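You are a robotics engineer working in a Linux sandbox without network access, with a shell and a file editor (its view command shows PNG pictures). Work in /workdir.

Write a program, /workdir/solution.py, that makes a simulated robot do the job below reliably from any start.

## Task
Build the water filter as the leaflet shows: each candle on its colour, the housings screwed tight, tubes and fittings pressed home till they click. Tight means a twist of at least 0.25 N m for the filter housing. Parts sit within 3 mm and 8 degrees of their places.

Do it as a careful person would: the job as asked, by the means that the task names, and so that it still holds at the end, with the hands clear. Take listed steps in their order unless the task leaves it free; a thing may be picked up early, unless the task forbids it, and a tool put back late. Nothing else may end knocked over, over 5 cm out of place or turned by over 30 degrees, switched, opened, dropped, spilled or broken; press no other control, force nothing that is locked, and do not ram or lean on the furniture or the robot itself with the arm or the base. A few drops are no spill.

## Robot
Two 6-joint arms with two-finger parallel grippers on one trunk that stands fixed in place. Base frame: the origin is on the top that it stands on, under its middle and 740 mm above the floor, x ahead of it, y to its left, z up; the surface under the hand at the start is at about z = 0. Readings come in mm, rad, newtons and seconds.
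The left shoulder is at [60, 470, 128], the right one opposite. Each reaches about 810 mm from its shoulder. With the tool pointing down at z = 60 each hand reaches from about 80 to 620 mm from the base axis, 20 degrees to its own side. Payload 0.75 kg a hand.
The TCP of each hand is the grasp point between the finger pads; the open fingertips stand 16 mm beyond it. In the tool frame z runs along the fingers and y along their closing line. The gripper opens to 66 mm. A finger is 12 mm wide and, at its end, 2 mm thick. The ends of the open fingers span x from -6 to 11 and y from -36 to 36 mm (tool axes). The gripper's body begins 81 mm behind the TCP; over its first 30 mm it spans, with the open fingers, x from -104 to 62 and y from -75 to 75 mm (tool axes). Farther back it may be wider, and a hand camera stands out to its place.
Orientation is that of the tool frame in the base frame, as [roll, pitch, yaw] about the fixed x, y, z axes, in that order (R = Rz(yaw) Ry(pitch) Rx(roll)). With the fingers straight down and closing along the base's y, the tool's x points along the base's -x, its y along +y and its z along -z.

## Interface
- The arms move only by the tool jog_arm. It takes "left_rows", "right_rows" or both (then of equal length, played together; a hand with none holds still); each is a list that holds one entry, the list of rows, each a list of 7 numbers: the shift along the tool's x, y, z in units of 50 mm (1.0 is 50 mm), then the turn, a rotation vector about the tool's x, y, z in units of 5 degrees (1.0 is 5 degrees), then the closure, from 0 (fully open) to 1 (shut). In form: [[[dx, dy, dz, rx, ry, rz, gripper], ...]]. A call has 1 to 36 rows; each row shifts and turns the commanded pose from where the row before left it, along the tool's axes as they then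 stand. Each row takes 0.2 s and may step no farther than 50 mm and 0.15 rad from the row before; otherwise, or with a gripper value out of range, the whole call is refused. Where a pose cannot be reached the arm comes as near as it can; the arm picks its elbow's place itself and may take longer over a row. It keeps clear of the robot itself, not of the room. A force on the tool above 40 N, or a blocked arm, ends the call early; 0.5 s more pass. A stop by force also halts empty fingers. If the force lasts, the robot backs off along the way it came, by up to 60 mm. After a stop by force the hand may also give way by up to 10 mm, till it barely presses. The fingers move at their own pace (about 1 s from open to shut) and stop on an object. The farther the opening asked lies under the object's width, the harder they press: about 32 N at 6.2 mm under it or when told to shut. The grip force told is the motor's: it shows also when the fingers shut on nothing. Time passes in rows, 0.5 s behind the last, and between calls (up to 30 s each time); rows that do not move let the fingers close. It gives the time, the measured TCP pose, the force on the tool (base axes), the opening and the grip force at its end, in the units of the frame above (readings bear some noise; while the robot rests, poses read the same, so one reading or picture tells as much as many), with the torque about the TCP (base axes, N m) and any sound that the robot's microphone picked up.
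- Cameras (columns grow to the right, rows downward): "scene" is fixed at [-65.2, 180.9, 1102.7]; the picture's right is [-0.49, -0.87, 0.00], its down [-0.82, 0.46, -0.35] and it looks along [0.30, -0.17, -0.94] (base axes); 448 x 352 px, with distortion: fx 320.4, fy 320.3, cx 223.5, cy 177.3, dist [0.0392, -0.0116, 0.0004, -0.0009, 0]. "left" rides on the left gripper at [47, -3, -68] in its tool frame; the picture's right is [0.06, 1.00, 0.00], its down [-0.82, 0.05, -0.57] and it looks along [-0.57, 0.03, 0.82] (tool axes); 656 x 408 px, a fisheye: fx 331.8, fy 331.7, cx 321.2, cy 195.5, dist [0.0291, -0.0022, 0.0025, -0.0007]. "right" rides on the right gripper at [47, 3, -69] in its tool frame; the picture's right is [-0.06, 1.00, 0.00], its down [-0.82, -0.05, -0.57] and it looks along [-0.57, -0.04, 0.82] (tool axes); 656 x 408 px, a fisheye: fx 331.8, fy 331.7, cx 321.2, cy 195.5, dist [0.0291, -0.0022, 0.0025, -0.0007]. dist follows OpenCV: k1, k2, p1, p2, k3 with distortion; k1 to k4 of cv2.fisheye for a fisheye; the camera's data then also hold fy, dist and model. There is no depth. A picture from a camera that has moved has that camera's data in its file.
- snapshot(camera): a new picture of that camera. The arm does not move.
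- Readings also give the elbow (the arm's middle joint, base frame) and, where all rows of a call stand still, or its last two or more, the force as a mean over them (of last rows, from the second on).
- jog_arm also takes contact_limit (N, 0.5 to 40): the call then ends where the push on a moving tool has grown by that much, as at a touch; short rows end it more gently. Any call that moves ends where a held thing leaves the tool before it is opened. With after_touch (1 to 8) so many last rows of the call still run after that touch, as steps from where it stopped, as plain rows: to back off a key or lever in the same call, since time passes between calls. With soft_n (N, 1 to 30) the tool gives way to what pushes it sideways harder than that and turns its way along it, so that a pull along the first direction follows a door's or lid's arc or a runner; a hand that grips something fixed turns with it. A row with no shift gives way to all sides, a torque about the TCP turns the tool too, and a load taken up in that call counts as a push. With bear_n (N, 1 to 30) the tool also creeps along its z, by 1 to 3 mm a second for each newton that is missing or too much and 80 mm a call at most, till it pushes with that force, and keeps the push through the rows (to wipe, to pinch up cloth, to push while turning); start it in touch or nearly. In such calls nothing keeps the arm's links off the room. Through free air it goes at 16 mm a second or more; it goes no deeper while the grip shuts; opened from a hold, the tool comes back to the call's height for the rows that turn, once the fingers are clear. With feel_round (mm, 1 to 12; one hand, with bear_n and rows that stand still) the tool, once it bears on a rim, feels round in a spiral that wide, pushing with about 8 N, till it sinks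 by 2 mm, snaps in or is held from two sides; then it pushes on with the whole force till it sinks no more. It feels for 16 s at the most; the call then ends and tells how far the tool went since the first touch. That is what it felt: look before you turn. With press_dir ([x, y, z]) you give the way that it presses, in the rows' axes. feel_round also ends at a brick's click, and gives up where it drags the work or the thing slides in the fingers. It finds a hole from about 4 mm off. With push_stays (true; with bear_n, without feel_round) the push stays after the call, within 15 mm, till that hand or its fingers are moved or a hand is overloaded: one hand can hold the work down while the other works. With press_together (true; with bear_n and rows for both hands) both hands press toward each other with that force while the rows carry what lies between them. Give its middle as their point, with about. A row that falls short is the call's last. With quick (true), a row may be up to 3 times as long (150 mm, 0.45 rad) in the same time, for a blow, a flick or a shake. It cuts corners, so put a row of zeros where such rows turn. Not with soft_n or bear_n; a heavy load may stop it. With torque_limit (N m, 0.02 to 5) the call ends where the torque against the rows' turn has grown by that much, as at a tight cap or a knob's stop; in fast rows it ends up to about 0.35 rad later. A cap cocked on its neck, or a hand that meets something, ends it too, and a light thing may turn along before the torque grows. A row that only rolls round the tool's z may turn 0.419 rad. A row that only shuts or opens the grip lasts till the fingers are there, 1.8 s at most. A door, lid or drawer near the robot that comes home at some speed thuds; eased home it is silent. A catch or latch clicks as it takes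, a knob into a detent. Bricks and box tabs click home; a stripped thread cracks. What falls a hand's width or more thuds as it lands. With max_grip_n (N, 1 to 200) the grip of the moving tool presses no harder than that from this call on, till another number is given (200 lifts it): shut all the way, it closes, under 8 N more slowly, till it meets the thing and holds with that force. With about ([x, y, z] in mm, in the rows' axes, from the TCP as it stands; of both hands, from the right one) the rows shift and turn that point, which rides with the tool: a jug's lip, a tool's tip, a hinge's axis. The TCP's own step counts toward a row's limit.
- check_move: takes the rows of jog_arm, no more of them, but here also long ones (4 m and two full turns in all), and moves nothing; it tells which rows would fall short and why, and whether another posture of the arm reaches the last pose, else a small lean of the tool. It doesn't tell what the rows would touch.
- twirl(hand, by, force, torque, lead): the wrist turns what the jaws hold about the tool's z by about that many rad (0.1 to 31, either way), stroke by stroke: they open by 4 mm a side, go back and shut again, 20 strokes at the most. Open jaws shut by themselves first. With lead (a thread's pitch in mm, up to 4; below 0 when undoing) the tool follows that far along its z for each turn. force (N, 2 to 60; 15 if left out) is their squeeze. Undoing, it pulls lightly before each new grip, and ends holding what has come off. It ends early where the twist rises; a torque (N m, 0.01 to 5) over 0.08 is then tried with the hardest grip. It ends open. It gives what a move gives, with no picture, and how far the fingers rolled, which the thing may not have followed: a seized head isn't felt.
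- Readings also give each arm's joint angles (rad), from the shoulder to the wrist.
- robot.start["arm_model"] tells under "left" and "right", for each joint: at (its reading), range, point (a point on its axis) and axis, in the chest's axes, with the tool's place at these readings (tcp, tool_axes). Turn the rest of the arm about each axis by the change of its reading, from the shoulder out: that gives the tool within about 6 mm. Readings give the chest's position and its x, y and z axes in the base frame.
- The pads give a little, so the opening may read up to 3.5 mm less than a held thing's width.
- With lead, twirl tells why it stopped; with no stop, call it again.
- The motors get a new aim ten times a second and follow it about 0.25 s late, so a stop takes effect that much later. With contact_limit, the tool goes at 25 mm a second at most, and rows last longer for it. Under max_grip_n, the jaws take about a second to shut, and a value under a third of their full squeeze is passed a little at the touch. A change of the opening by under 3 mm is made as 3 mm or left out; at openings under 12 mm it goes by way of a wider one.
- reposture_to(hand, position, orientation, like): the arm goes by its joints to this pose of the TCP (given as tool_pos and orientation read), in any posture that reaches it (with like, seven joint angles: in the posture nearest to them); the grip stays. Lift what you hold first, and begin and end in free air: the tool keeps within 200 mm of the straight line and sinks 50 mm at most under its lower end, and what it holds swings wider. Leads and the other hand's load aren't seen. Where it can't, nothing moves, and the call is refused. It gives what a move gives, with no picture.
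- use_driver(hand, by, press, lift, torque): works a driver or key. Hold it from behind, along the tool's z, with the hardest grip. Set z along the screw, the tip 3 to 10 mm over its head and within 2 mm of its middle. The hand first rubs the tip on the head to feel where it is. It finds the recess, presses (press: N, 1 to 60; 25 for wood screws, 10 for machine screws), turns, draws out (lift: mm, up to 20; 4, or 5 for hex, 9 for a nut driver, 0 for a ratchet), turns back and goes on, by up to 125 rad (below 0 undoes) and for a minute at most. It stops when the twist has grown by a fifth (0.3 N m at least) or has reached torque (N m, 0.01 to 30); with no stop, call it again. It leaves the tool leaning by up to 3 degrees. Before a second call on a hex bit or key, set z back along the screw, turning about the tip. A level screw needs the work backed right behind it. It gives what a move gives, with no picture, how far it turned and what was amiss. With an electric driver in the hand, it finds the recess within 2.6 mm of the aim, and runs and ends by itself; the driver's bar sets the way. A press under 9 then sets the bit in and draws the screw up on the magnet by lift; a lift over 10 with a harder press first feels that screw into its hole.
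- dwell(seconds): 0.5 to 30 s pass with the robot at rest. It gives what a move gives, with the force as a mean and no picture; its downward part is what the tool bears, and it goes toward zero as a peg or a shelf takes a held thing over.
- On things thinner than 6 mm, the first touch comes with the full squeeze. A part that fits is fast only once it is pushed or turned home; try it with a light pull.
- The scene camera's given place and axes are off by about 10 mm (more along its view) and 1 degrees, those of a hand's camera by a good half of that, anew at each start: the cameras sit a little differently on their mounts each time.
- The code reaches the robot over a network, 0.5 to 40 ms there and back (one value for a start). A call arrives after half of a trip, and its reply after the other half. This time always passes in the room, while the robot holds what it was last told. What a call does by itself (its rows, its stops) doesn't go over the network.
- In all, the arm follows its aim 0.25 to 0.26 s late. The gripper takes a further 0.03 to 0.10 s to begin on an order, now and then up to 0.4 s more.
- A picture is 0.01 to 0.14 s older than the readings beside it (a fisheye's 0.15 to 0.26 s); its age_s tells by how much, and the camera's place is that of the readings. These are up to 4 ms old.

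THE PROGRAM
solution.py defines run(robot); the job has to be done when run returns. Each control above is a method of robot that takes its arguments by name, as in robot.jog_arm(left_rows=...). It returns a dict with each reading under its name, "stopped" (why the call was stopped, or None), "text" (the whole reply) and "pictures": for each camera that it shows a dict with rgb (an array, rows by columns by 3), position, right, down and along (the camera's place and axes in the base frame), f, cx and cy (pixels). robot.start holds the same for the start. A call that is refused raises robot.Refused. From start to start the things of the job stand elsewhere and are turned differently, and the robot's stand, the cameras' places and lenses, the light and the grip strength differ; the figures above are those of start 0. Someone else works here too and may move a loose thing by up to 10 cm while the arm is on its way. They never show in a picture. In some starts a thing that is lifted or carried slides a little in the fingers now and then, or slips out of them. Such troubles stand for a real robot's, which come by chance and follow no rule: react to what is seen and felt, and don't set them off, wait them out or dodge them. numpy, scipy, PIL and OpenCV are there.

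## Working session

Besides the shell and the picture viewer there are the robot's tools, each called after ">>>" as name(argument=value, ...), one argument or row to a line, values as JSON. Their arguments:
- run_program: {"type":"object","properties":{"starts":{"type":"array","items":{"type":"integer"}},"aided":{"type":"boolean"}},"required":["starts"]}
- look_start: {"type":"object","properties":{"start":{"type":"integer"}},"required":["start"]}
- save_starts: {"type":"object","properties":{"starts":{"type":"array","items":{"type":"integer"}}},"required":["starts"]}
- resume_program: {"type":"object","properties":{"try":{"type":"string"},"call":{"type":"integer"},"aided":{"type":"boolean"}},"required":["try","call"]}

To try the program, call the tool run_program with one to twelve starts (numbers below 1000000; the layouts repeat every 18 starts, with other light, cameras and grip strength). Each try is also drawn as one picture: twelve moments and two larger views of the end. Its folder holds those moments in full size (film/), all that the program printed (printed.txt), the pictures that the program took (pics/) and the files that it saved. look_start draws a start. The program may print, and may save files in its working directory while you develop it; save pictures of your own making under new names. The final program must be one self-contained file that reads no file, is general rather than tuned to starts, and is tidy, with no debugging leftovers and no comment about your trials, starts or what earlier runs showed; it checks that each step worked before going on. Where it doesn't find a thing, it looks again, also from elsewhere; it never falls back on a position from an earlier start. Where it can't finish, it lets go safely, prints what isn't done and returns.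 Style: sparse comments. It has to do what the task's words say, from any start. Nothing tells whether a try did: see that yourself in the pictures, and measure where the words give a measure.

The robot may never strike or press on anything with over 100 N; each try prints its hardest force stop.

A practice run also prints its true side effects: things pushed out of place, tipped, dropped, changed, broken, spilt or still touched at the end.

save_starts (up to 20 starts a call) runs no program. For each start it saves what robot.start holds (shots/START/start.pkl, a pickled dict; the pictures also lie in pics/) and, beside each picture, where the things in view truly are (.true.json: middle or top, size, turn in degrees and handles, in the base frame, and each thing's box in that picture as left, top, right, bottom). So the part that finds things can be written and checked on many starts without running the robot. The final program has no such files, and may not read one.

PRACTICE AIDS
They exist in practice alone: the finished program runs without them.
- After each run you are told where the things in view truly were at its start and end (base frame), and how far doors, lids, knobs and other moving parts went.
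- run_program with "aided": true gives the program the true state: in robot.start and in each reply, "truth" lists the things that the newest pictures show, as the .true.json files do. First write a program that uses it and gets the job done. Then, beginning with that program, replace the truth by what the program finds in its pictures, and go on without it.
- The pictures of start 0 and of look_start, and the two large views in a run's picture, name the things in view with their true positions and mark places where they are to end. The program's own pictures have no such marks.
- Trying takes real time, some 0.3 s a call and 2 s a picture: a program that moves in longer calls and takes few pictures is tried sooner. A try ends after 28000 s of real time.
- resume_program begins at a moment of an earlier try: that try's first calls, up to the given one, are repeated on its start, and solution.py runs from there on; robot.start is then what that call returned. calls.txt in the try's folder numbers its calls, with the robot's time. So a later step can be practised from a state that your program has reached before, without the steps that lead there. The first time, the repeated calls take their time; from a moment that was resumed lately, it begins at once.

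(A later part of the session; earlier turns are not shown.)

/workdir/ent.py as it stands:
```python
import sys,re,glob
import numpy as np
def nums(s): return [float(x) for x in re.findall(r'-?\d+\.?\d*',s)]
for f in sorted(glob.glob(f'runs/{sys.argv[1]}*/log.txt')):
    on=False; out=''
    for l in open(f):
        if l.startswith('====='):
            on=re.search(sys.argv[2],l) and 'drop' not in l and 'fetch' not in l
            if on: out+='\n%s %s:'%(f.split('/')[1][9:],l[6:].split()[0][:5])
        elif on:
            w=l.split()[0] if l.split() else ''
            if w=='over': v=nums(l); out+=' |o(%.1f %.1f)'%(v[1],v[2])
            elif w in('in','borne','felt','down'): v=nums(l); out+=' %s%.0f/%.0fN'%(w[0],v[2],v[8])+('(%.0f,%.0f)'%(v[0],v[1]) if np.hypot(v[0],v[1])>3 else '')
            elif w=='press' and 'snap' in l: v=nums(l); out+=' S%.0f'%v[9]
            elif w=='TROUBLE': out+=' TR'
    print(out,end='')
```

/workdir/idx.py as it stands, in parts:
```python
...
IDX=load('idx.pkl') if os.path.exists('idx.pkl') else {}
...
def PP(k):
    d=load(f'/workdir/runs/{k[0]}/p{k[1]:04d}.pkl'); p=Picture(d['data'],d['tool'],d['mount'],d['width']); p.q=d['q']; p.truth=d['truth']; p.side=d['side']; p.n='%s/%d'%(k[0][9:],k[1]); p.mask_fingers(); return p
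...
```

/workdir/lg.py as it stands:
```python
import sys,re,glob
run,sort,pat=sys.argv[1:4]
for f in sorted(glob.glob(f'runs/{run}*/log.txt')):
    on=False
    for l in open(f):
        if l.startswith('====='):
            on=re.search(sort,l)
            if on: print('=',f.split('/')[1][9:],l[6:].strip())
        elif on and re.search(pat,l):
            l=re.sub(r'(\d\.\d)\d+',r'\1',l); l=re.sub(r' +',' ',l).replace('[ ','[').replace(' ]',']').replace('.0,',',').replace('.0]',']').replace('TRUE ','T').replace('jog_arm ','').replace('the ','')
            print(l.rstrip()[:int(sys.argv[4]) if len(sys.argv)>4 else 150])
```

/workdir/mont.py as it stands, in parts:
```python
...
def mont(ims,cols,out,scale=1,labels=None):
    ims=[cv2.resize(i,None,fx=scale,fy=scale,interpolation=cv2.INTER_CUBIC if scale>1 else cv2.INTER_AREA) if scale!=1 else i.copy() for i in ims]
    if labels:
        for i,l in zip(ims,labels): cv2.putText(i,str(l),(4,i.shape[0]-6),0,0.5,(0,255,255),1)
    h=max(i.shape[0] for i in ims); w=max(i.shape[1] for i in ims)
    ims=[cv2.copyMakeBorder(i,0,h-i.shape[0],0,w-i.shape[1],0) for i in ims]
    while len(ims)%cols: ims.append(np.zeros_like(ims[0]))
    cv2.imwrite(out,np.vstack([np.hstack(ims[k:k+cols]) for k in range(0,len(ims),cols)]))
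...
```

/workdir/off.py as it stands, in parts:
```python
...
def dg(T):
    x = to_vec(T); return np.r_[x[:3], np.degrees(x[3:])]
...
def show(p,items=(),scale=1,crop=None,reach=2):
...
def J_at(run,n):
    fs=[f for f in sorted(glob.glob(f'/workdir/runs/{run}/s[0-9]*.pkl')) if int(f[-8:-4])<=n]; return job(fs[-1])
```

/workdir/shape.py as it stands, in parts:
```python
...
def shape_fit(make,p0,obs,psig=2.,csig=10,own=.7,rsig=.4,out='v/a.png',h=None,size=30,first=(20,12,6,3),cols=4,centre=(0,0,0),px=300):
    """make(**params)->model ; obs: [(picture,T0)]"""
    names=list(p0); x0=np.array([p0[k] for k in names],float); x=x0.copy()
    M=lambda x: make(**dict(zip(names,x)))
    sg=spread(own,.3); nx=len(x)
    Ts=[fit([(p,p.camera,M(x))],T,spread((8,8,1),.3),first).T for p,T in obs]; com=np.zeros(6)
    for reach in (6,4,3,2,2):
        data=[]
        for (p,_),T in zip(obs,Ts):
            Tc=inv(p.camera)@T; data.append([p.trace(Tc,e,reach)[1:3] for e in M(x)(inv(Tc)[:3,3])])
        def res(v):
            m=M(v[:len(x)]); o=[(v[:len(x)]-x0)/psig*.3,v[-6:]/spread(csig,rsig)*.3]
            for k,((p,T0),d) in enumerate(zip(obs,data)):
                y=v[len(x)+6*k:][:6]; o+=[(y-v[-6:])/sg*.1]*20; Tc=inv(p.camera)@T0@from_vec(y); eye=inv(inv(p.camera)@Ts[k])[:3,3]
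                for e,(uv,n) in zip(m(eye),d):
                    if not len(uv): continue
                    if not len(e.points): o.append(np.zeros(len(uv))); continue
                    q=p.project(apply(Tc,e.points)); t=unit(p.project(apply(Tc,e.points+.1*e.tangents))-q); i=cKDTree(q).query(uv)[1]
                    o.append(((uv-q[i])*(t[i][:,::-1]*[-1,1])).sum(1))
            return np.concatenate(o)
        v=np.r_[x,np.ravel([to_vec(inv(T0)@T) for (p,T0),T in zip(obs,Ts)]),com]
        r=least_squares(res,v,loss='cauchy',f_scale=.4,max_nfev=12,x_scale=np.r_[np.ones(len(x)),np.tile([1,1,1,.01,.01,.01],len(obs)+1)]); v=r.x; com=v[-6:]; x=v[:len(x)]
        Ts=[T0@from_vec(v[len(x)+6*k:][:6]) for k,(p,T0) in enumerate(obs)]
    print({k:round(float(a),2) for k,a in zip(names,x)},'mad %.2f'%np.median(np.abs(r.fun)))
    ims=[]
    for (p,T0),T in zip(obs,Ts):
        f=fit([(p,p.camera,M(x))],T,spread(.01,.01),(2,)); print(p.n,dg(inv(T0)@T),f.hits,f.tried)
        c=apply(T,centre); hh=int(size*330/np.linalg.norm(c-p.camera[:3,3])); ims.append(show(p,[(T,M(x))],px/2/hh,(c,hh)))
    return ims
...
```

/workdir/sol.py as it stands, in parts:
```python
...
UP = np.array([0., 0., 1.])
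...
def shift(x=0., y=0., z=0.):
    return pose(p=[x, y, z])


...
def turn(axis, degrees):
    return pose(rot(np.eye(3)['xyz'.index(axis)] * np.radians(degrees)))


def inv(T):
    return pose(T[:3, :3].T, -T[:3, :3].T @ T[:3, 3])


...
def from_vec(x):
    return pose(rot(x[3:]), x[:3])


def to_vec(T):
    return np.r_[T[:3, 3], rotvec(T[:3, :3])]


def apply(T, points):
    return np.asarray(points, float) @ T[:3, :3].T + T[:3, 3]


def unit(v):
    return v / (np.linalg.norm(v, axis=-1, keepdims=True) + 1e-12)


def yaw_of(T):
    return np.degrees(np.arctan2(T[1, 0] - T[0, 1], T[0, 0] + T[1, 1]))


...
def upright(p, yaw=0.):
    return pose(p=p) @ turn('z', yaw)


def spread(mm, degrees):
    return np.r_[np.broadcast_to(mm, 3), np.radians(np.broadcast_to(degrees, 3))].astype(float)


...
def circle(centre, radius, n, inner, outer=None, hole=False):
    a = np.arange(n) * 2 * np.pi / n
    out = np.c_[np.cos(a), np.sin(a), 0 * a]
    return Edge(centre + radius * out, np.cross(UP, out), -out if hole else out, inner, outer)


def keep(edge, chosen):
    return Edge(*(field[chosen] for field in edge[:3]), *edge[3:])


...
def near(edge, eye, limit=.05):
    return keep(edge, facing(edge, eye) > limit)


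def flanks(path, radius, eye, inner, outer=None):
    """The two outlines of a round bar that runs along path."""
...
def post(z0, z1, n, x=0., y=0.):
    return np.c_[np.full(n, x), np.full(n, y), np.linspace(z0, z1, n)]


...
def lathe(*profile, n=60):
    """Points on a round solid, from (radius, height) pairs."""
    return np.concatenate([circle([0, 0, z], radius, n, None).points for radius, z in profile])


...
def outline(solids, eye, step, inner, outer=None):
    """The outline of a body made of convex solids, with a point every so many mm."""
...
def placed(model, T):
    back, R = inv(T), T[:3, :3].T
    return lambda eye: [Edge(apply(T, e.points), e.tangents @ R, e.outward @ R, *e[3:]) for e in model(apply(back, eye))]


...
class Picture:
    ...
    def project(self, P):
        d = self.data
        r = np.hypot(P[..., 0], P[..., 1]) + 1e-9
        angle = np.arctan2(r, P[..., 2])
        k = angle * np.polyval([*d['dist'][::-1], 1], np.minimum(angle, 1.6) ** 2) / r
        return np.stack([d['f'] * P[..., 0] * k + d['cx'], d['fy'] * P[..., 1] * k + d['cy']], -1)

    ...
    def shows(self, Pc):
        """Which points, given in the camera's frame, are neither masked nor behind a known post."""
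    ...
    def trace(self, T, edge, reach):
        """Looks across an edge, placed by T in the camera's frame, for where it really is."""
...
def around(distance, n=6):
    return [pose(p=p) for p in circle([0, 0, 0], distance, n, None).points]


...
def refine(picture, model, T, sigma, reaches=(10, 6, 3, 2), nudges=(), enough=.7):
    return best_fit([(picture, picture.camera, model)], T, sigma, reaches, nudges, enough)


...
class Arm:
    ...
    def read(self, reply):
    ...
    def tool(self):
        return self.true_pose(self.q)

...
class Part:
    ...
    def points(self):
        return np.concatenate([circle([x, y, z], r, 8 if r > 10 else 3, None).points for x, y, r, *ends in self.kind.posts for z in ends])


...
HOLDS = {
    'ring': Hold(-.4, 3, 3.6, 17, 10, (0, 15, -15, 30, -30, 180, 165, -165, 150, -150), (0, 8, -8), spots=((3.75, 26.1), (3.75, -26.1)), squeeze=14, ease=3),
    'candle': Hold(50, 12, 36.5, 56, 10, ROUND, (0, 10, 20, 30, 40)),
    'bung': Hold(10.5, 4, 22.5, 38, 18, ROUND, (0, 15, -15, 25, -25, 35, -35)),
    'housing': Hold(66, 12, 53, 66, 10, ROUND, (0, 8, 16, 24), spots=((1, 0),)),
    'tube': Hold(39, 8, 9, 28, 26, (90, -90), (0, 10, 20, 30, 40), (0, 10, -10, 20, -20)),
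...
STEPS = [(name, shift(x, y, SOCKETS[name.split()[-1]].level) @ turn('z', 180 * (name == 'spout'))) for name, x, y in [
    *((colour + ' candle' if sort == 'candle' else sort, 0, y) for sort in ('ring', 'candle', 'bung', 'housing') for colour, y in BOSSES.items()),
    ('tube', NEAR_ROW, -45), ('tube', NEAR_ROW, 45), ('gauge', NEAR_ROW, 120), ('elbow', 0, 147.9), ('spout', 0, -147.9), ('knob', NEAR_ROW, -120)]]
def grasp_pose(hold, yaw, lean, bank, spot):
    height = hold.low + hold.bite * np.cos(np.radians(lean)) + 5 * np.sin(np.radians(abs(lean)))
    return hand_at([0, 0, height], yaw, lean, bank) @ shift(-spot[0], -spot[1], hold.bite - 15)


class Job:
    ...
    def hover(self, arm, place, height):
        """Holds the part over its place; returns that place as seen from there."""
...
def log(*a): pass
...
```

```bash
cd /workdir && cat > t2.py <<'E'
import sys,re,glob
import numpy as np
np.set_printoptions(precision=1,suppress=True,linewidth=200)
def nums(s): return [float(x) for x in re.findall(r'-?\d+\.?\d*',s)]
D={}; O={}
for f in sorted(glob.glob(f'runs/027_start[12]*/log.txt')):
    got=False
    for l in open(f):
        if l.startswith('====='): sort=re.sub(r'[\d. ]+$','',l[6:].strip()).split()[-1]; got=False; 
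        w=l.split()[0] if l.split() else ''
        if w=='hand': nh=nums(l)[0]
        if w=='over': v=nums(l); O.setdefault(sort,[]).append((v[0]-nh,np.hypot(v[1],v[2]),v[3]))
        if w in('in','borne') and not got:
            v=nums(l); e={'candle':12,'bung':9,'knob':11}.get(sort,19)
            if v[2]<e-3 and np.hypot(*v[:2])<5: D.setdefault(sort,[]).append(v[:2]); got=True
for k,v in D.items(): print(k,np.mean(v,0),np.std(v,0), np.array(v).T if k in('elbow','gauge','spout') else '')
for k,v in O.items(): v=np.array(v); print(k,'settle calls',np.bincount(v[:,0].astype(int)),'resid',np.percentile(v[:,1],[50,75,90]))
E
python3 t2.py; python3 lg.py '027_start[12]' 'elbow' 'plan| hand' 100 | awk '/^=/{n=0} n++<3' | paste - - - | cut -c1-170
```

```text
candle [ 0.  -0.1] [0.6 0.6] 
bung [-0.3  0.3] [0.8 0.7] 
housing [0.2 0.5] [0.5 0.9] 
tube [0.1 0.3] [0.8 0.8] 
gauge [-0.1  1.1] [0.7 1.3] [[ 1.   0.7 -1.5 -0.3 -0.7  0.2 -0.1 -0.2]
 [ 0.6  0.4  3.3  0.3 -0.5 -0.2  2.5  2. ]]
elbow [-0.2 -0.3] [0.8 1.8] [[ 1.2  0.5  0.4 -0.9 -0.9 -0.8 -0.8  0.5 -0.7]
 [ 0.4 -3.3  1.   0.8 -2.7 -1.6 -1.4  1.9  1.7]]
spout [-0.3 -0. ] [0.5 0.8] [[-0.5  0.1 -0.   0.2 -0.6 -1.3  0.2]
 [ 0.2  0.8  0.4  0.2 -0.1 -1.9  0.1]]
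knob [-0.1  0.2] [0.9 0.2] 
candle settle calls [ 0  6  0  0  2  2  1  0 16] resid [0.7 1.6 2.2]
bung settle calls [ 0  5  2  1  1  3  2  3 13] resid [0.4 1.  1.3]
housing settle calls [0 3 5 2 5 3 1 1 6] resid [0.4 0.6 1.2]
tube settle calls [0 3 0 1 3 1 3 0 7] resid [0.5 1.1 1.3]
gauge settle calls [0 0 0 0 1 0 0 0 9] resid [0.9 1.3 1.4]
elbow settle calls [ 0  0  2  1  2  0  0  0 12] resid [1.  2.  2.6]
spout settle calls [0 0 5 3 4 0 3 1 7] resid [0.4 0.7 1.5]
knob settle calls [0 0 3 1 0 0 1 1 3] resid [0.4 0.5 0.8]
= 15 elbow 864 1066.3	 plan ('left', -90, 270, 20, 0, (3.7, 0), 0.5, 1.2)	 hand 881 [-0.0 0.1 -2.6 0.0 -9.6 0.1] 51 85
= 16 elbow 836 1081.9	 plan ('left', -90, 270, 20, 0, (3.7, 0), 0.7, 1.2)	 hand 855 [-0.3 0.1 0.5 0.0 -7.0 0.2] 62 85
= 17 elbow 813 1134.0	 plan ('left', -90, 270, 20, 0, (3.7, 0), 0.5, 1.0)	 hand 829 [-0.9 0.0 -1.9 0. -10. 0] 52 80
= 18 elbow 1160 2151.4	 plan ('left', -90, 270, 10, 0, (3.7, 0), 0.5, 2.8)	 hand 1178 [0.6 -0.0 -1.1 0.0 -2.4 0.1] 65 85
= 19 elbow 900 1138.0	 plan ('left', -90, 270, 10, 0, (3.7, 0), 0.3, 1.8)	 hand 916 [-0.3 0.0 -2.5 0.0 -2.3 0] 55 84
= 20 elbow 859 1074.9	 plan ('left', -90, 270, 10, 0, (3.7, 0), 0.4, 2.0)	 hand 877 [0.2 -0.0 -2.9 0.0 -2.1 0.1] 66 83
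= 22 elbow 966 1199.9	 plan ('left', -90, 270, 10, 0, (3.7, 0), 0.3, 2.7)	 hand 982 [1.4 -0.1 -1.9 -0.0 -2.2 -0.2] 52 86
= 25 elbow 878 1056.6	 plan ('left', -90, 270, 20, 0, (3.7, 0), 0.7, 1.9)	 hand 894 [-0.1 0.1 -0.1 -0. -9.0 -0] 55 84
= 29 elbow 822 1079.9	 plan ('left', -90, 270, 20, 0, (3.7, 0), 0.8, 1.8)	 hand 839 [0.1 0. -2.3 0.0 -2.9 0.1] 62 82
```

```bash
cd /workdir && export OMP_NUM_THREADS=1 && python3 lg.py '027_start[12]' 'gauge' 'plan| hand' 100 | awk '/^=/{n=0} n++<3' | paste - - - | cut -c1-170; cat > t1.py <<'E'
from idx import *
import sys
ims=[]
for a in sys.argv[2:]:
    s,n=a.split('/'); p=PP((s if '_' in s else '027_start'+s,int(n))); im=show(p)[0:260,178:478]; im=cv2.resize(im,None,fx=1.1,fy=1.1,interpolation=cv2.INTER_CUBIC); cv2.putText(im,a,(3,14),0,.5,(0,255,255),1); ims.append(im)
mont(ims,int(sys.argv[1]),'v/a.png')
E
cp t1.py crop.py; python3 crop.py 4 15/881 16/855 17/829 18/1178 19/916 20/877 22/982 29/839 25/939 19/959 22/1045 20/916
```

```text
= 15 gauge 794 968.5	 plan ('left', -60, 300, 20, 0, (3.7, 0), 0.5, 0.8)	 hand 811 [0.3 0.2 -1.0 0.4 0.7 -0.4] 72 86
= 16 gauge 765 982.4	 plan ('left', -60, 300, 20, 0, (3.7, 0), 0.3, 0.1)	 hand 783 [0.4 0.0 -0.6 0.3 0.4 -0.3] 88 88
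= 17 gauge 739 1007.0	 plan ('left', -60, 300, 20, 0, (3.7, 0), 0.6, 0.5)	 hand 760 [0.0 0. -0.8 -0.3 0.4 0.3] 88 90
= 18 gauge 1091 2057.1	 plan ('left', -60, 300, 20, 0, (3.7, 0), 1, 0.2)	 hand 1109 [-0.5 0.2 -1.1 -0.1 0.2 0] 88 90
= 19 gauge 829 1041.7	 plan ('left', -60, 300, 20, 0, (3.7, 0), 1.2, 0.2)	 hand 846 [1.2 -0.0 -0.7 -0.3 0.5 0.3] 81 83
= 20 gauge 786 968.0	 plan ('left', -60, 300, 20, 0, (3.7, 0), 1, 0.1)	 hand 806 [0.2 0.1 -0.4 -0.2 0.3 0.2] 85 87
= 22 gauge 895 1102.5	 plan ('left', -60, 300, 20, 0, (3.7, 0), 0.6, 0.2)	 hand 912 [-1.1 0.1 -1. 0.0 0.2 -0] 85 85
= 25 gauge 814 967.4	 plan ('left', -60, 300, 20, 0, (3.7, 0), 0, 0.6)	 hand 833 [-0.0 0.1 -0.2 0.4 0.7 -0.4] 65 87
= 29 gauge 732 947.7	 plan ('left', -60, 300, 20, 0, (3.7, 0), 0.6, 1.1)	 hand 749 [1.9 0.1 -0.7 -0.2 0.8 0.2] 84 86
```

View /workdir/v/a.png

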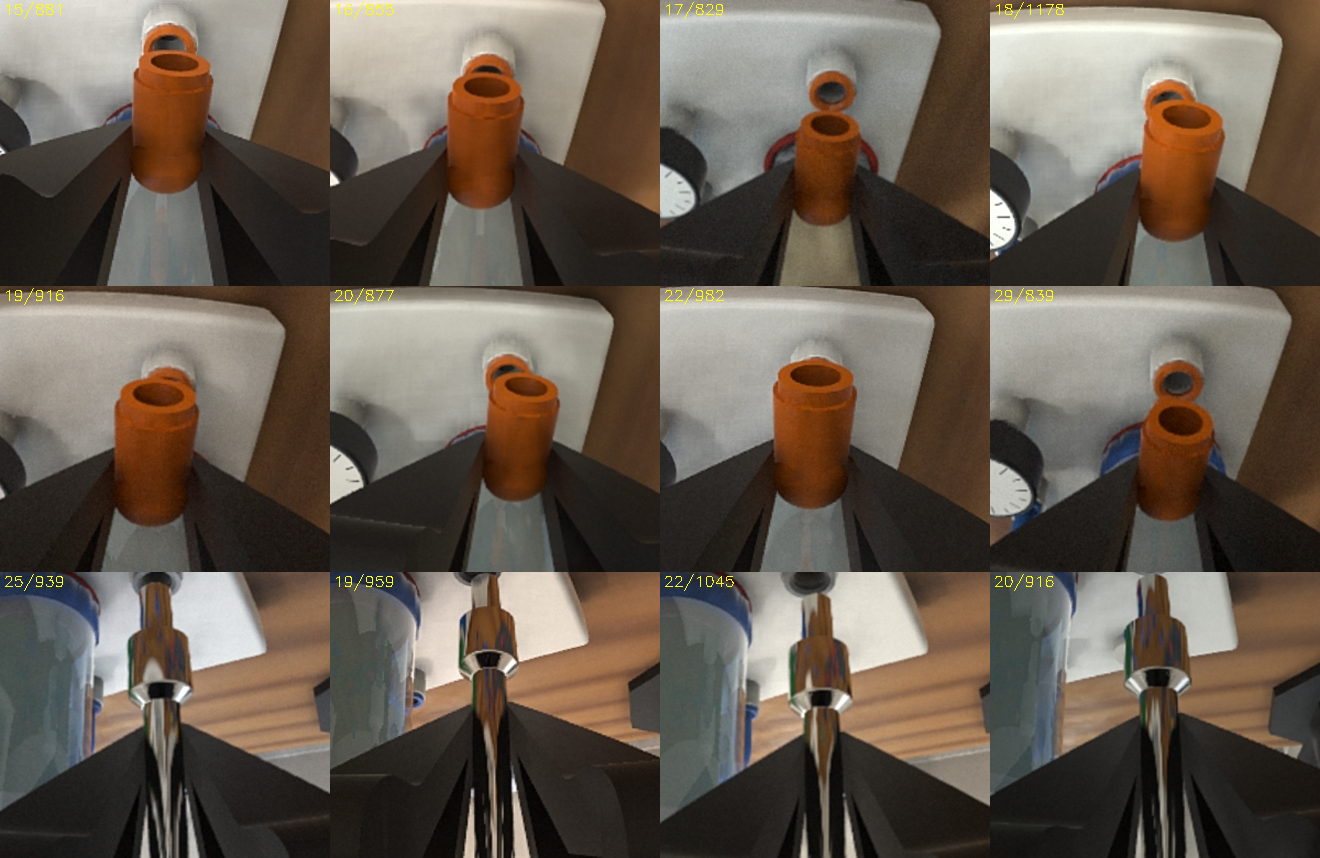

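```bash
cd /workdir && export OMP_NUM_THREADS=1
python3 lg.py '027_start[12]' 'spout' "plan \('right| hand" 100 | awk '/^=/{s=$2} /plan/{if(!p[s]++)printf "\n%s %s",s,$0} / hand/{if(!h[s]++)printf "%s",$0}'; echo; cat > t3.py <<'E'
from idx import *
ims=[]
for a in '25/939 22/1045 20/916'.split():
    s,n=a.split('/'); p=PP(('027_start'+s,int(n))); im=np.ascontiguousarray(p.data['rgb'][0:150,280:390,::-1]); ims.append(cv2.resize(im,None,fx=4,fy=4,interpolation=cv2.INTER_CUBIC))
mont(ims,3,'v/a.png')
E
python3 t3.py
```

```text
15  plan ('right', -25, 335, 42, 0, (3.7, 0), 4.8, 5.7) hand 997 [1.9 -0.4 0.5 0.0 0.3 -0.2] 27 35
16  plan ('right', -25, 335, 49, 0, (3.7, 0), 6.3, 5.0) hand 877 [1.0 -0.2 0.0 0.0 -0.3 -0] 27 34
17  plan ('right', -15, 345, 42, 0, (3.7, 0), 9.3, 6.9) hand 855 [0.7 -0.3 -0.3 0.0 -0.1 -0.2] 28 35
18  plan ('right', -25, 335, 42, 0, (3.7, 0), 3.7, 5.3) hand 1218 [1.1 0.0 0.3 0.0 -0.2 -0] 27 35
19  plan ('right', -25, 335, 42, 0, (3.7, 0), 3.1, 5.6) hand 959 [2.5 -0.0 0.9 0.0 -0.2 -0] 24 35
20  plan ('right', -15, 345, 42, 0, (3.7, 0), 3.8, 7.0) hand 916 [0.3 -0.0 0.6 0. -1.3 -0] 23 35
22  plan ('right', -25, 335, 42, 0, (3.7, 0), 3.7, 5.6) hand 1045 [0.4 -0.2 0.8 0.0 -1.4 -0.1] 26 34
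25  plan ('right', -25, 335, 42, 0, (3.7, 0), 3.8, 5.3) hand 939 [1.0 -0.3 0.1 0.0 -0.0 -0.1] 21 34
29  plan ('right', -25, 335, 42, 0, (3.7, 0), 4, 5.6) hand 860 [-0.1 -0.2 -0.4 -0. -1.3 0.] 23 35
```

View /workdir/v/a.png

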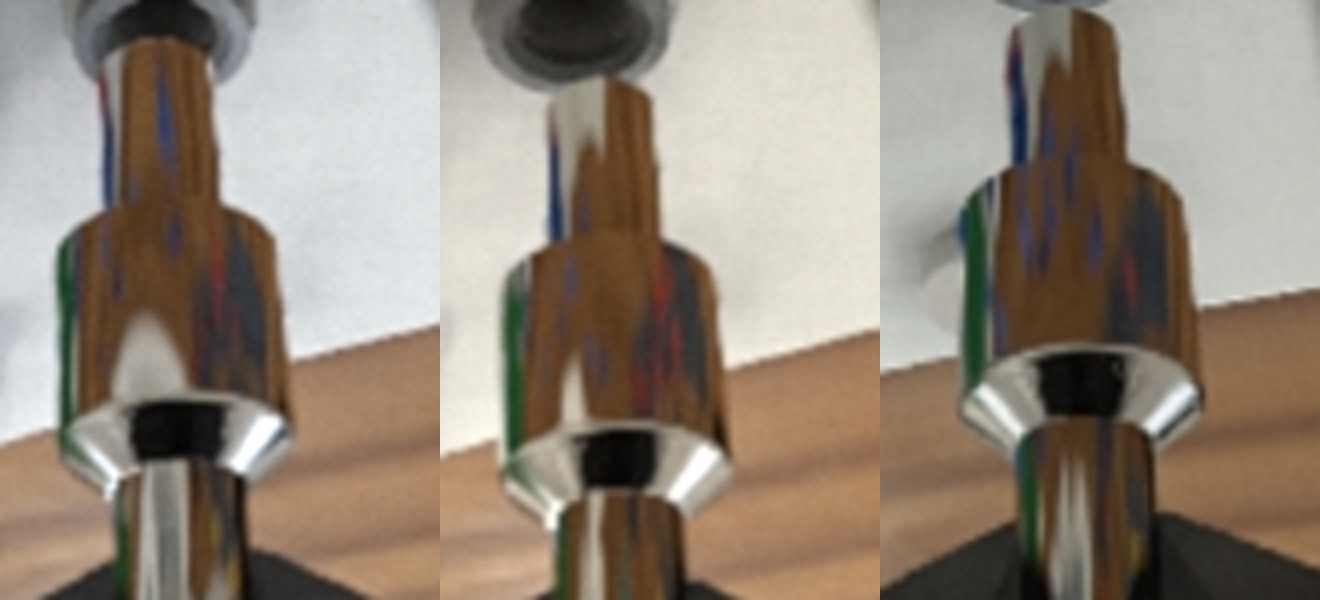

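```bash
cd /workdir && export OMP_NUM_THREADS=1 && cat > t3.py <<'E'
from idx import *
from shape import *
S=[(15,997,-25,42),(16,877,-25,49),(17,855,-15,42),(18,1218,-25,42),(19,959,-25,42),(20,916,-15,42),(22,1045,-25,42),(25,939,-25,42),(29,860,-25,42)]
def make(rs=4.75,z0=19,z2=39.5,zf=1.,rt=4.75,rc=8.5):
    def m(eye):
        low=near(circle([0,0,z0],rc,60,None),eye,0); a=np.abs(np.cross(unit(eye*[1,1,0]),low.points)[:,2])
        return [*flanks(post(2,15,14),rs,eye,None),*flanks(post(20,34,14),rc,eye,None),keep(low,a>5),near(circle([0,0,35],rc,60,None),eye,0),
          near(circle([0,0,z2],rt,30,None),eye,.2),near(circle([0,0,zf],rs,30,None),eye,.1),*flanks(post(41,45,5),rt,eye,None)]
    return m
if __name__=='__main__':
  obs=[]
  for s,n,yaw,lean in S:
    p=PP(('027_start%d'%s,n)); T=p.tool@inv(grasp_pose(HOLDS['spout'],yaw,lean,0,(3.75,0))); pads=p.tool@shift(4,0,7)
    f=refine(p,placed(make(),inv(pads)@T),pads,spread((2,.3,2),(.5,4,.5)),(10,6,3,2),[shift(x,0,z)@turn('y',a) for x in(-2,0,2) for z in(-3,0,3) for a in (-5,0,5)],1)
    print(s,dg(inv(pads)@f.T),f.hits,f.tried); obs.append((p,f.T@inv(pads)@T))
  ims=shape_fit(make,dict(rs=4.75,z0=19,z2=39.5,zf=1.,rt=4.75),obs,own=3,first=(3,2),size=27,centre=(0,0,25),px=260,rsig=3)
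  mont(ims,5,'v/a.png')
E
sed -i 's/sg=spread(own,.3)/sg=spread(own,.3 if own<1 else own*2)/' shape.py; python3 t3.py
```

```text
15 [ 3.66 -0.42  0.51  0.2   0.56 -0.18] 99 121
16 [-0.05 -0.26  0.97 -0.11  5.76  0.14] 93 108
17 [-0.31  0.04  1.23 -0.07  0.87  0.06] 59 78
18 [ 2.08  0.1  -0.95 -0.77  0.42  0.69] 83 105
19 [ 1.78 -0.1   4.87 -0.08 -1.57  0.07] 106 127
20 [-0.03  0.01  2.11 -0.17  0.79  0.16] 103 124
22 [-1.28 -0.12  5.23 -0.22  2.86  0.21] 99 132
25 [ 0.43 -0.21  0.79  0.11  4.88 -0.11] 104 131
29 [-1.03 -0.32 -1.65 -0.14 -1.09  0.13] 90 113
{'rs': 4.68, 'z0': 17.86, 'z2': 38.17, 'zf': -3.37, 'rt': 4.63} mad 0.02
15/997 [ 1.15 -0.63  1.98 -2.48 -4.36  1.7 ] 101 120
16/877 [ 1.87 -0.97  1.03 -2.16 -3.85  1.26] 91 111
17/855 [ 1.19 -0.16  1.61 -0.61 -3.9   1.01] 64 78
18/1218 [ 1.3  -0.44  1.43 -1.42 -3.75  0.84] 94 108
19/959 [ 1.8  -0.84  0.84 -1.76 -3.54  3.22] 111 125
20/916 [ 2.18 -0.5   1.16 -1.3  -4.66  2.93] 109 122
22/1045 [ 2.4  -1.15  1.61 -2.87 -6.03  2.3 ] 115 129
25/939 [ 2.21 -1.08  2.07 -3.45 -6.72  1.38] 114 129
29/860 [ 0.93 -0.44  1.87 -2.09 -3.82  1.62] 96 112
```

View /workdir/v/a.png

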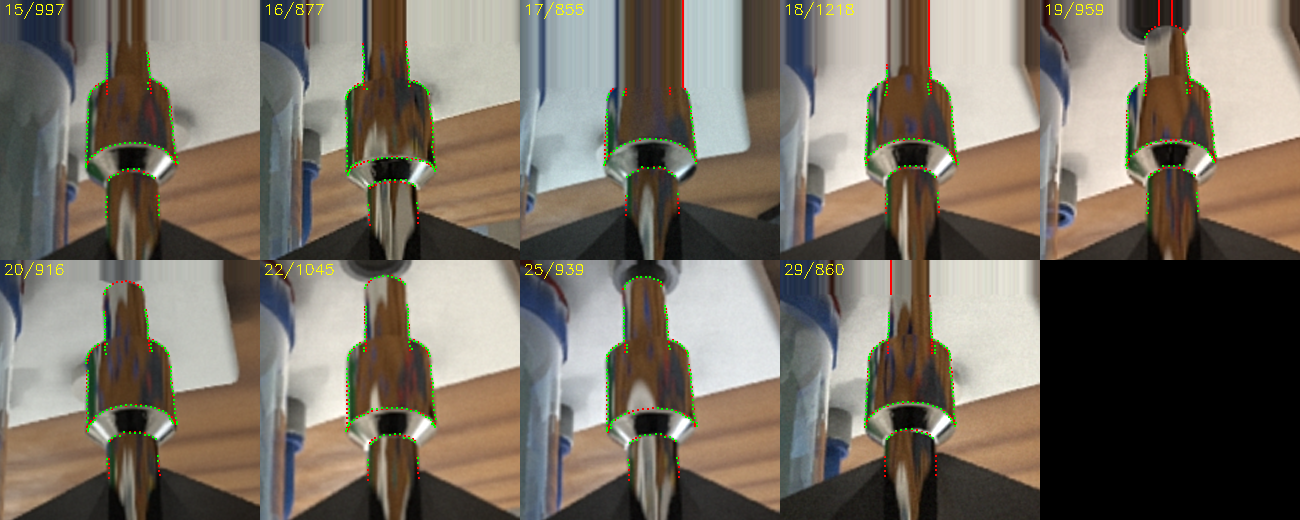

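```bash
cd /workdir && export OMP_NUM_THREADS=1 && cat > t4.py <<'E'
from idx import *
out=[]
for s in (18,19,20,22):
    run='027_start%d'%s; J=J_at(run,9999); T=J.room.head@dict(STEPS)['spout']
    n0=sorted(int(f[-8:-4]) for f in glob.glob(f'runs/{run}/s[0-9]*.pkl'))[-2]
    for k,v in IDX.items():
        if k[0]==run and k[1]>n0:
            p=PP(k); c=apply(inv(p.camera)@T,[[0,0,28]])
            if p.shows(c)[0]: print(k,np.linalg.norm(c).round()); out.append(show(p,[],4,(apply(T,[0,0,28]),35)))
for k,v in IDX.items():
    if k[0][:10]=='027_start3':
        for t in v['truth']:
            if 'spout' in t['name'] and t['tilt']>30:
                c=apply(inv(v['cam']),t['centre'])
                if np.linalg.norm(c)<240 and c[1]/c[2]<.1: print(k,t['centre'],t['tilt'],t['foot_top_z'],np.linalg.norm(c).round())
mont(out,5,'v/a.png')
E
python3 t4.py
```

```text
Traceback (most recent call last):
  File "/workdir/t4.py", line 16, in <module>
    mont(out,5,'v/a.png')
    ~~~~^^^^^^^^^^^^^^^^^
  File "/workdir/mont.py", line 6, in mont
    h=max(i.shape[0] for i in ims); w=max(i.shape[1] for i in ims)
ValueError: max() iterable argument is empty
```

View /workdir/v/a.png

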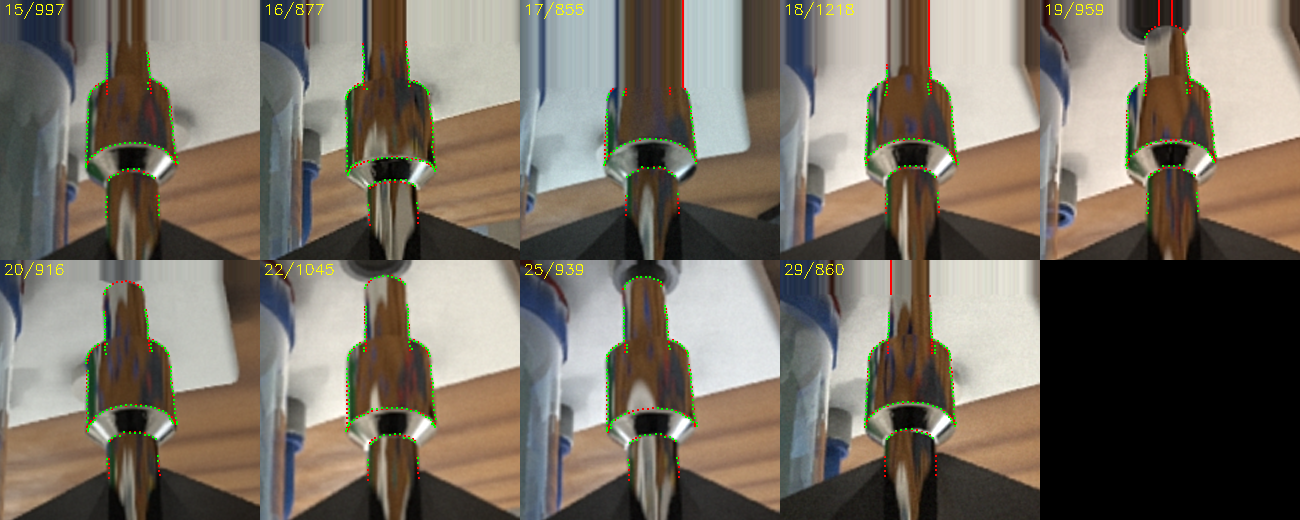

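```bash
cd /workdir && export OMP_NUM_THREADS=1 && cat > t4.py <<'E'
from t3 import *
obs=[]
for s,n,yaw,lean in S:
    p=PP(('027_start%d'%s,n)); T=p.tool@inv(grasp_pose(HOLDS['spout'],yaw,lean,0,(3.75,0))); pads=p.tool@shift(4,0,7)
    m=placed(make(4.68,17.9,38.3,-3.3,4.63),inv(pads)@T)
    f=refine(p,m,pads,spread((2,.3,2),(1.5,4,1.5)),(10,6,3,2),[shift(x,0,z)@turn('y',a) for x in(-2,0,2) for z in(-3,0,3) for a in (-5,0,5)],1)
    Tc=inv(p.camera)@f.T; obs.append((p,pads,inv(pads)@T,to_vec(inv(pads)@f.T),[p.trace(Tc,e,2)[1] for e in m(inv(Tc)[:3,3])],inv(Tc)[:3,3]))
for w in (0,10,1000):
  def res(v):
    o=[]; m=make(4.75,v[0],v[1],v[2],v[3],v[4]); Y=v[5:].reshape(-1,6)
    for (p,pads,H,_,uvs,eye),y in zip(obs,Y):
        Tc=inv(p.camera)@pads@from_vec(y); o.append(y/spread((3,.4,3),(2,5,2))*.3)
        for e,uv in zip(placed(m,H)(eye),uvs):
            if len(uv):
                q=p.project(apply(Tc,e.points)); t=unit(p.project(apply(Tc,e.points+.1*e.tangents))-q); i=cKDTree(q).query(uv)[1]; o.append(((uv-q[i])*(t[i][:,::-1]*[-1,1])).sum(1))
    return np.r_[np.concatenate(o),[w*Y[:,4].mean()/10]*100]
  v=np.r_[18,38.5,-2,4.7,8.6,np.ravel([o[3] for o in obs])]
  r=least_squares(res,v,loss='soft_l1',f_scale=.3,max_nfev=25,x_scale=np.r_[np.ones(5),np.tile([1,1,1,.01,.01,.01],9)]); Y=r.x[5:].reshape(-1,6)/spread(1,1)
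  print(w,r.x[:5],'cost %.1f'%r.cost,Y.mean(0),Y.std(0))
print(Y)
E
python3 t4.py
```

```text
0 [17.61 38.22 -3.85  4.7   8.62] cost 79.3 [ 1.08 -0.17  0.2  -0.18 -3.3   0.1 ] [1.56 0.09 2.65 0.48 1.8  0.69]
10 [17.66 38.23 -3.72  4.7   8.62] cost 79.4 [ 1.01 -0.17  0.38  0.02 -3.07  0.36] [1.57 0.1  2.65 0.7  1.84 1.02]
1000 [18.28 38.45 -1.95  4.8   8.72] cost 82.5 [ 0.13 -0.24  2.9   0.32 -0.01  0.81] [1.62 0.16 2.85 0.58 2.34 0.6 ]
[[ 3.57 -0.41  0.62  1.03 -1.7   0.5 ]
 [-0.94 -0.35  3.63  0.14  5.65  0.4 ]
 [-0.77 -0.24  2.8   0.66  0.56  1.74]
 [ 1.76 -0.04  0.38 -0.92 -0.81  1.  ]
 [ 0.99 -0.18  7.72 -0.23 -2.25 -0.01]
 [-0.78  0.02  4.43  0.39 -0.4   0.92]
 [-1.76 -0.24  6.77  1.03  0.21  1.69]
 [ 0.41 -0.18  0.91  0.36  1.25  0.03]
 [-1.29 -0.5  -1.15  0.4  -2.58  0.97]]
```

```bash
cd /workdir && export OMP_NUM_THREADS=1 && L=$(python3 lg.py '027_start[12]' 'fetch' "plan \('right| track" 100 | awk '/^=/{s=$2;r=0} /plan/{r=1;c=0} / track/{if(r&&++c==2&&!d[s]++)printf "%s/%s ",s,$2}'); echo $L; cat > t5.py <<'E'
from idx import *
import sys
ims=[]
for a in sys.argv[1:]:
    s,n=a.split('/'); p=PP(('027_start'+s,int(n))); im=np.ascontiguousarray(p.data['rgb'][0:130,285:385,::-1]); ims.append(cv2.resize(im,None,fx=2.6,fy=2.6,interpolation=cv2.INTER_CUBIC))
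mont(ims,5,'v/a.png')
E
python3 t5.py $L
```

```text
15/856 16/832 17/807 18/1156 19/892 20/854 22/961 25/874 29/814
```

View /workdir/v/a.png

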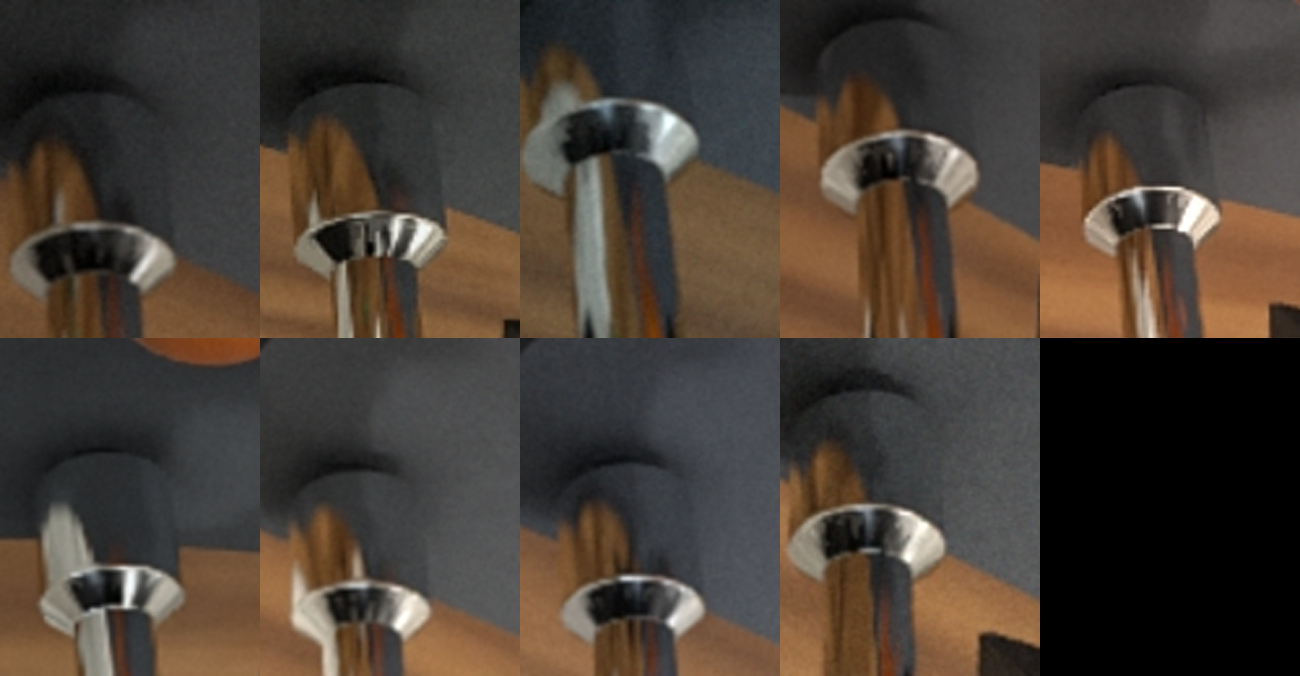

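```bash
cd /workdir && export OMP_NUM_THREADS=1 && cat > t6.py <<'E'
from idx import *
import re
TR=dict(zip((15,16,17,18,19,20,22,25,29),(856,832,807,1156,892,854,961,874,814)))
from t3 import S
def sm(r):
  CONE=lathe((r,35),(4.75,38.4))
  def m(eye):
    edge,toward=outline([CONE],eye,.6,'grey'),unit(eye*[1,1,0])
    return [keep(edge,(edge.points@toward>0)|(np.abs(edge.points@np.cross(UP,toward))>5.3)),near(circle([0,0,38.4],4.75,30,None),eye,.2)]
  return m
for s,n,yaw,lean in S:
    p=PP(('027_start%d'%s,TR[s])); G=grasp_pose(HOLDS['spout'],yaw,lean,0,(3.75,0)); T=p.tool@shift(z=8)@inv(G); T[2,3]=4
    o=refine(p,shoulder_model,T,spread((5,5,.5),(.3,.3,.01)),(16,10,6,3,2),around(3),1).T
    out=''
    for r in (8.5,8.7):
        f=refine(p,sm(r),o,spread((5,5,4),(.3,.3,.01)),(4,3,2,2)); out+=' %s %d/%d'%(apply(inv(G)@inv(o)@f.T,[0,0,35])-apply(inv(G),[0,0,35]),f.hits,f.tried)
    print(s,out,'z',f.T[2,3].round(1))
E
python3 t6.py
```

```text
15  [-0.22 -0.13  0.92] 60/63 [-0.91 -0.19  2.96] 59/64 z 2.1
16  [ 0.02 -0.13  0.02] 52/62 [-0.61 -0.17  1.9 ] 54/64 z 3.0
17  [-0.01 -0.01  0.07] 51/66 [-0.42 -0.03  1.8 ] 52/68 z 2.7
18  [-0.22  0.    1.55] 63/67 [-0.71  0.04  3.72] 64/68 z 1.3
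19  [-0.41 -0.03  1.91] 60/66 [-1.08 -0.04  4.2 ] 59/67 z 1.2
20  [-0.02 -0.08  0.28] 47/63 [-0.78 -0.05  2.42] 46/65 z 2.8
22  [-0.14 -0.03  0.56] 56/63 [-0.95 -0.05  2.82] 58/65 z 2.7
25  [ 0.28 -0.02 -0.89] 61/63 [-0.47 -0.04  1.2 ] 63/65 z 3.3
29  [-0.   -0.08  0.3 ] 57/64 [-0.55 -0.13  2.22] 60/66 z 2.5
```

```bash
cd /workdir && export OMP_NUM_THREADS=1 && sed -i '/^for s,n,yaw,lean in S/,$d' t6.py && cat > t7.py <<'E'
from t6 import *
for s,n,yaw,lean in S:
    L=open(f'runs/027_start{s}/log.txt').read(); at=re.search(r' track %d .*\n at \[(.*)\]\n width (\S+) (\S+)'%TR[s],L); 
    p=PP(('027_start%d'%s,n)); G=grasp_pose(HOLDS['spout'],yaw,lean,0,(3.75,0)); A=from_vec(np.array(at[1].split(),float)*spread(1,1)); T=p.tool@inv(G@A)
    f=refine(p,sm(8.5),T,spread((5,5,4),(.3,.3,.01)),(16,10,6,3,2,2),around(3),1)
    print(s,'at',dg(A)[:3],at[2],at[3],'moved',apply(inv(p.tool)@f.T,[0,0,35])-apply(inv(p.tool)@T,[0,0,35]),f.hits,f.tried)
E
python3 t7.py
```

```text
15 at [-1.42 -0.68 -1.76] 7.8 29.5 moved [ 3.26 -0.9  -4.78] 46 64
16 at [ 0.71 -0.56 -0.57] 8.1 32.8 moved [ 0.95 -0.88  0.3 ] 48 61
17 at [ 0.86 -0.64 -0.5 ] 8.1 32.8 moved [ 0.77 -1.02 -0.66] 50 66
18 at [-0.62 -0.63  0.17] 8.1 32.6 moved [ 1.65 -0.5  -2.56] 50 66
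19 at [-0.26 -0.56  0.17] 8.2 33.1 moved [ 2.14 -0.84  2.7 ] 45 64
20 at [ 0.04 -0.5  -0.73] 8.2 33.0 moved [ 0.19 -0.68  0.89] 46 63
22 at [-0.03  0.35  0.06] 8.1 33.2 moved [-0.93 -0.03  4.88] 52 62
25 at [ 0.16 -0.15 -0.11] 8.2 32.8 moved [ 0.84 -0.62  0.94] 44 62
29 at [ 0.87 -0.32  1.48] 8.2 31.9 moved [-0.22 -0.64 -0.08] 47 64
```

```bash
cd /workdir && export OMP_NUM_THREADS=1 && cat > t7.py <<'E'
from t6 import *
from t3 import make
for s,n,yaw,lean in S:
    p=PP(('027_start%d'%s,n)); T=p.tool@inv(grasp_pose(HOLDS['spout'],yaw,lean,0,(3.75,0))); pads=p.tool@shift(4,0,7); out=''
    for par in ((4.63,18.7,38.4,-1,4.68,8.5),(4.75,19,38.6,1,4.8,8.75),(4.75,17.6,38.2,-3.8,4.7,8.62)):
        f=refine(p,placed(make(*par),inv(pads)@T),pads,spread((3,.4,3),(1,5,1)),(10,6,3,2,2),[shift(x,0,z)@turn('y',a) for x in(-2,0,2) for z in(-3,0,3) for a in (-5,5)],1)
        W=f.T@inv(pads)@T; out+=' | z%.1f tilt %s %d'%(apply(W,[0,0,par[3]-1])[2],dg(inv(upright(W[:3,3],yaw_of(W)))@W)[3:5].round(1),f.hits)
    print(s,[(t['foot_top_z'][0],t['tilt']) for t in p.truth if 'spout' in t['name']],out)
E
python3 t7.py;  python3 ent.py '027_start[12]' 'spout' | cut -c1-150
```

```text
15 []  | z53.6 tilt [ 0.1 -0.4] 105 | z55.6 tilt [-1.9 -4. ] 101 | z51.4 tilt [-1.6 -3.6] 105
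16 []  | z53.0 tilt [2.4 4.2] 97 | z54.1 tilt [3.4 6.3] 92 | z50.3 tilt [0.4 0.5] 99
17 []  | z53.3 tilt [-0.3 -0.8] 66 | z53.8 tilt [-0.   0.2] 70 | z50.2 tilt [-0.7 -2.2] 67
18 []  | z55.6 tilt [ 0.9 -2.2] 88 | z56.0 tilt [ 1.8 -0.4] 92 | z52.9 tilt [-0.2 -4.4] 91
19 []  | z49.0 tilt [-0.8 -2.5] 113 | z48.9 tilt [0.6 0.5] 117 | z46.2 tilt [-2. -5.] 109
20 []  | z54.8 tilt [-0.  -0.5] 110 | z54.8 tilt [1.  3.4] 111 | z52.0 tilt [-0.7 -3.3] 109
22 []  | z52.0 tilt [0.5 0.2] 116 | z52.1 tilt [2.9 5.4] 110 | z49.4 tilt [-1.1 -3.3] 114
25 []  | z54.3 tilt [-0.   1.7] 113 | z54.4 tilt [2.6 7.3] 114 | z51.6 tilt [-1.6 -1.6] 115
29 []  | z55.1 tilt [-0.7 -2.1] 97 | z55.6 tilt [ 0.2 -0.5] 96 | z52.2 tilt [-1.9 -4.2] 97

15 spout: |o(-0.0 0.2) i15/4N i15/11N b15/9N b15/14N f11/9N(6,-4) |o(-0.3 -0.4) i15/2N i11/2N d4/2N d1/0N TR TR TR
16 spout: |o(-0.0 1.6) i18/4N b17/9N b17/13N f13/12N(3,-2) |o(0.0 -0.3) i16/2N i16/12N b16/9N b16/11N f-5/2N(-3,-6) |o(0.3 0.1) i17/3N i11/3N d6/3N d2
17 spout: |o(-0.4 -0.1) i18/12N b18/12N b18/13N f16/12N(-3,-1) |o(-0.6 1.0) i17/7N i17/20N b17/10N b17/13N f16/10N |o(0.7 -0.6) i18/9N b18/14N b18/10N
18 spout: |o(0.1 0.3) i17/4N i16/12N b16/10N b16/14N(-0,-4) f0/2N S17
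19 spout: |o(-0.1 -0.1) i17/4N i10/4N d3/4N S14 S15 S16
20 spout: |o(-0.5 -0.0) i18/3N b17/11N b17/12N f-1/2N(3,-1) S14 S14 S18
22 spout: |o(-0.1 0.4) i17/3N i10/3N d4/4N S16 S18
25 spout: |o(0.9 1.6) i16/9N i16/15N b16/12N b16/12N f12/8N(3,-3) |o(0.0 0.1) i15/4N i11/2N d8/4N d-1/4N TR TR TR
29 spout: |o(0.1 0.0) i17/6N i17/18N b16/7N(3,-3) b16/13N(4,-3) f-1/11N(5,-3) |o(0.4 0.0) i16/8N i16/15N b16/13N b16/10N(-1,-3) f14/10N(2,-3) |o(0.5 0
```

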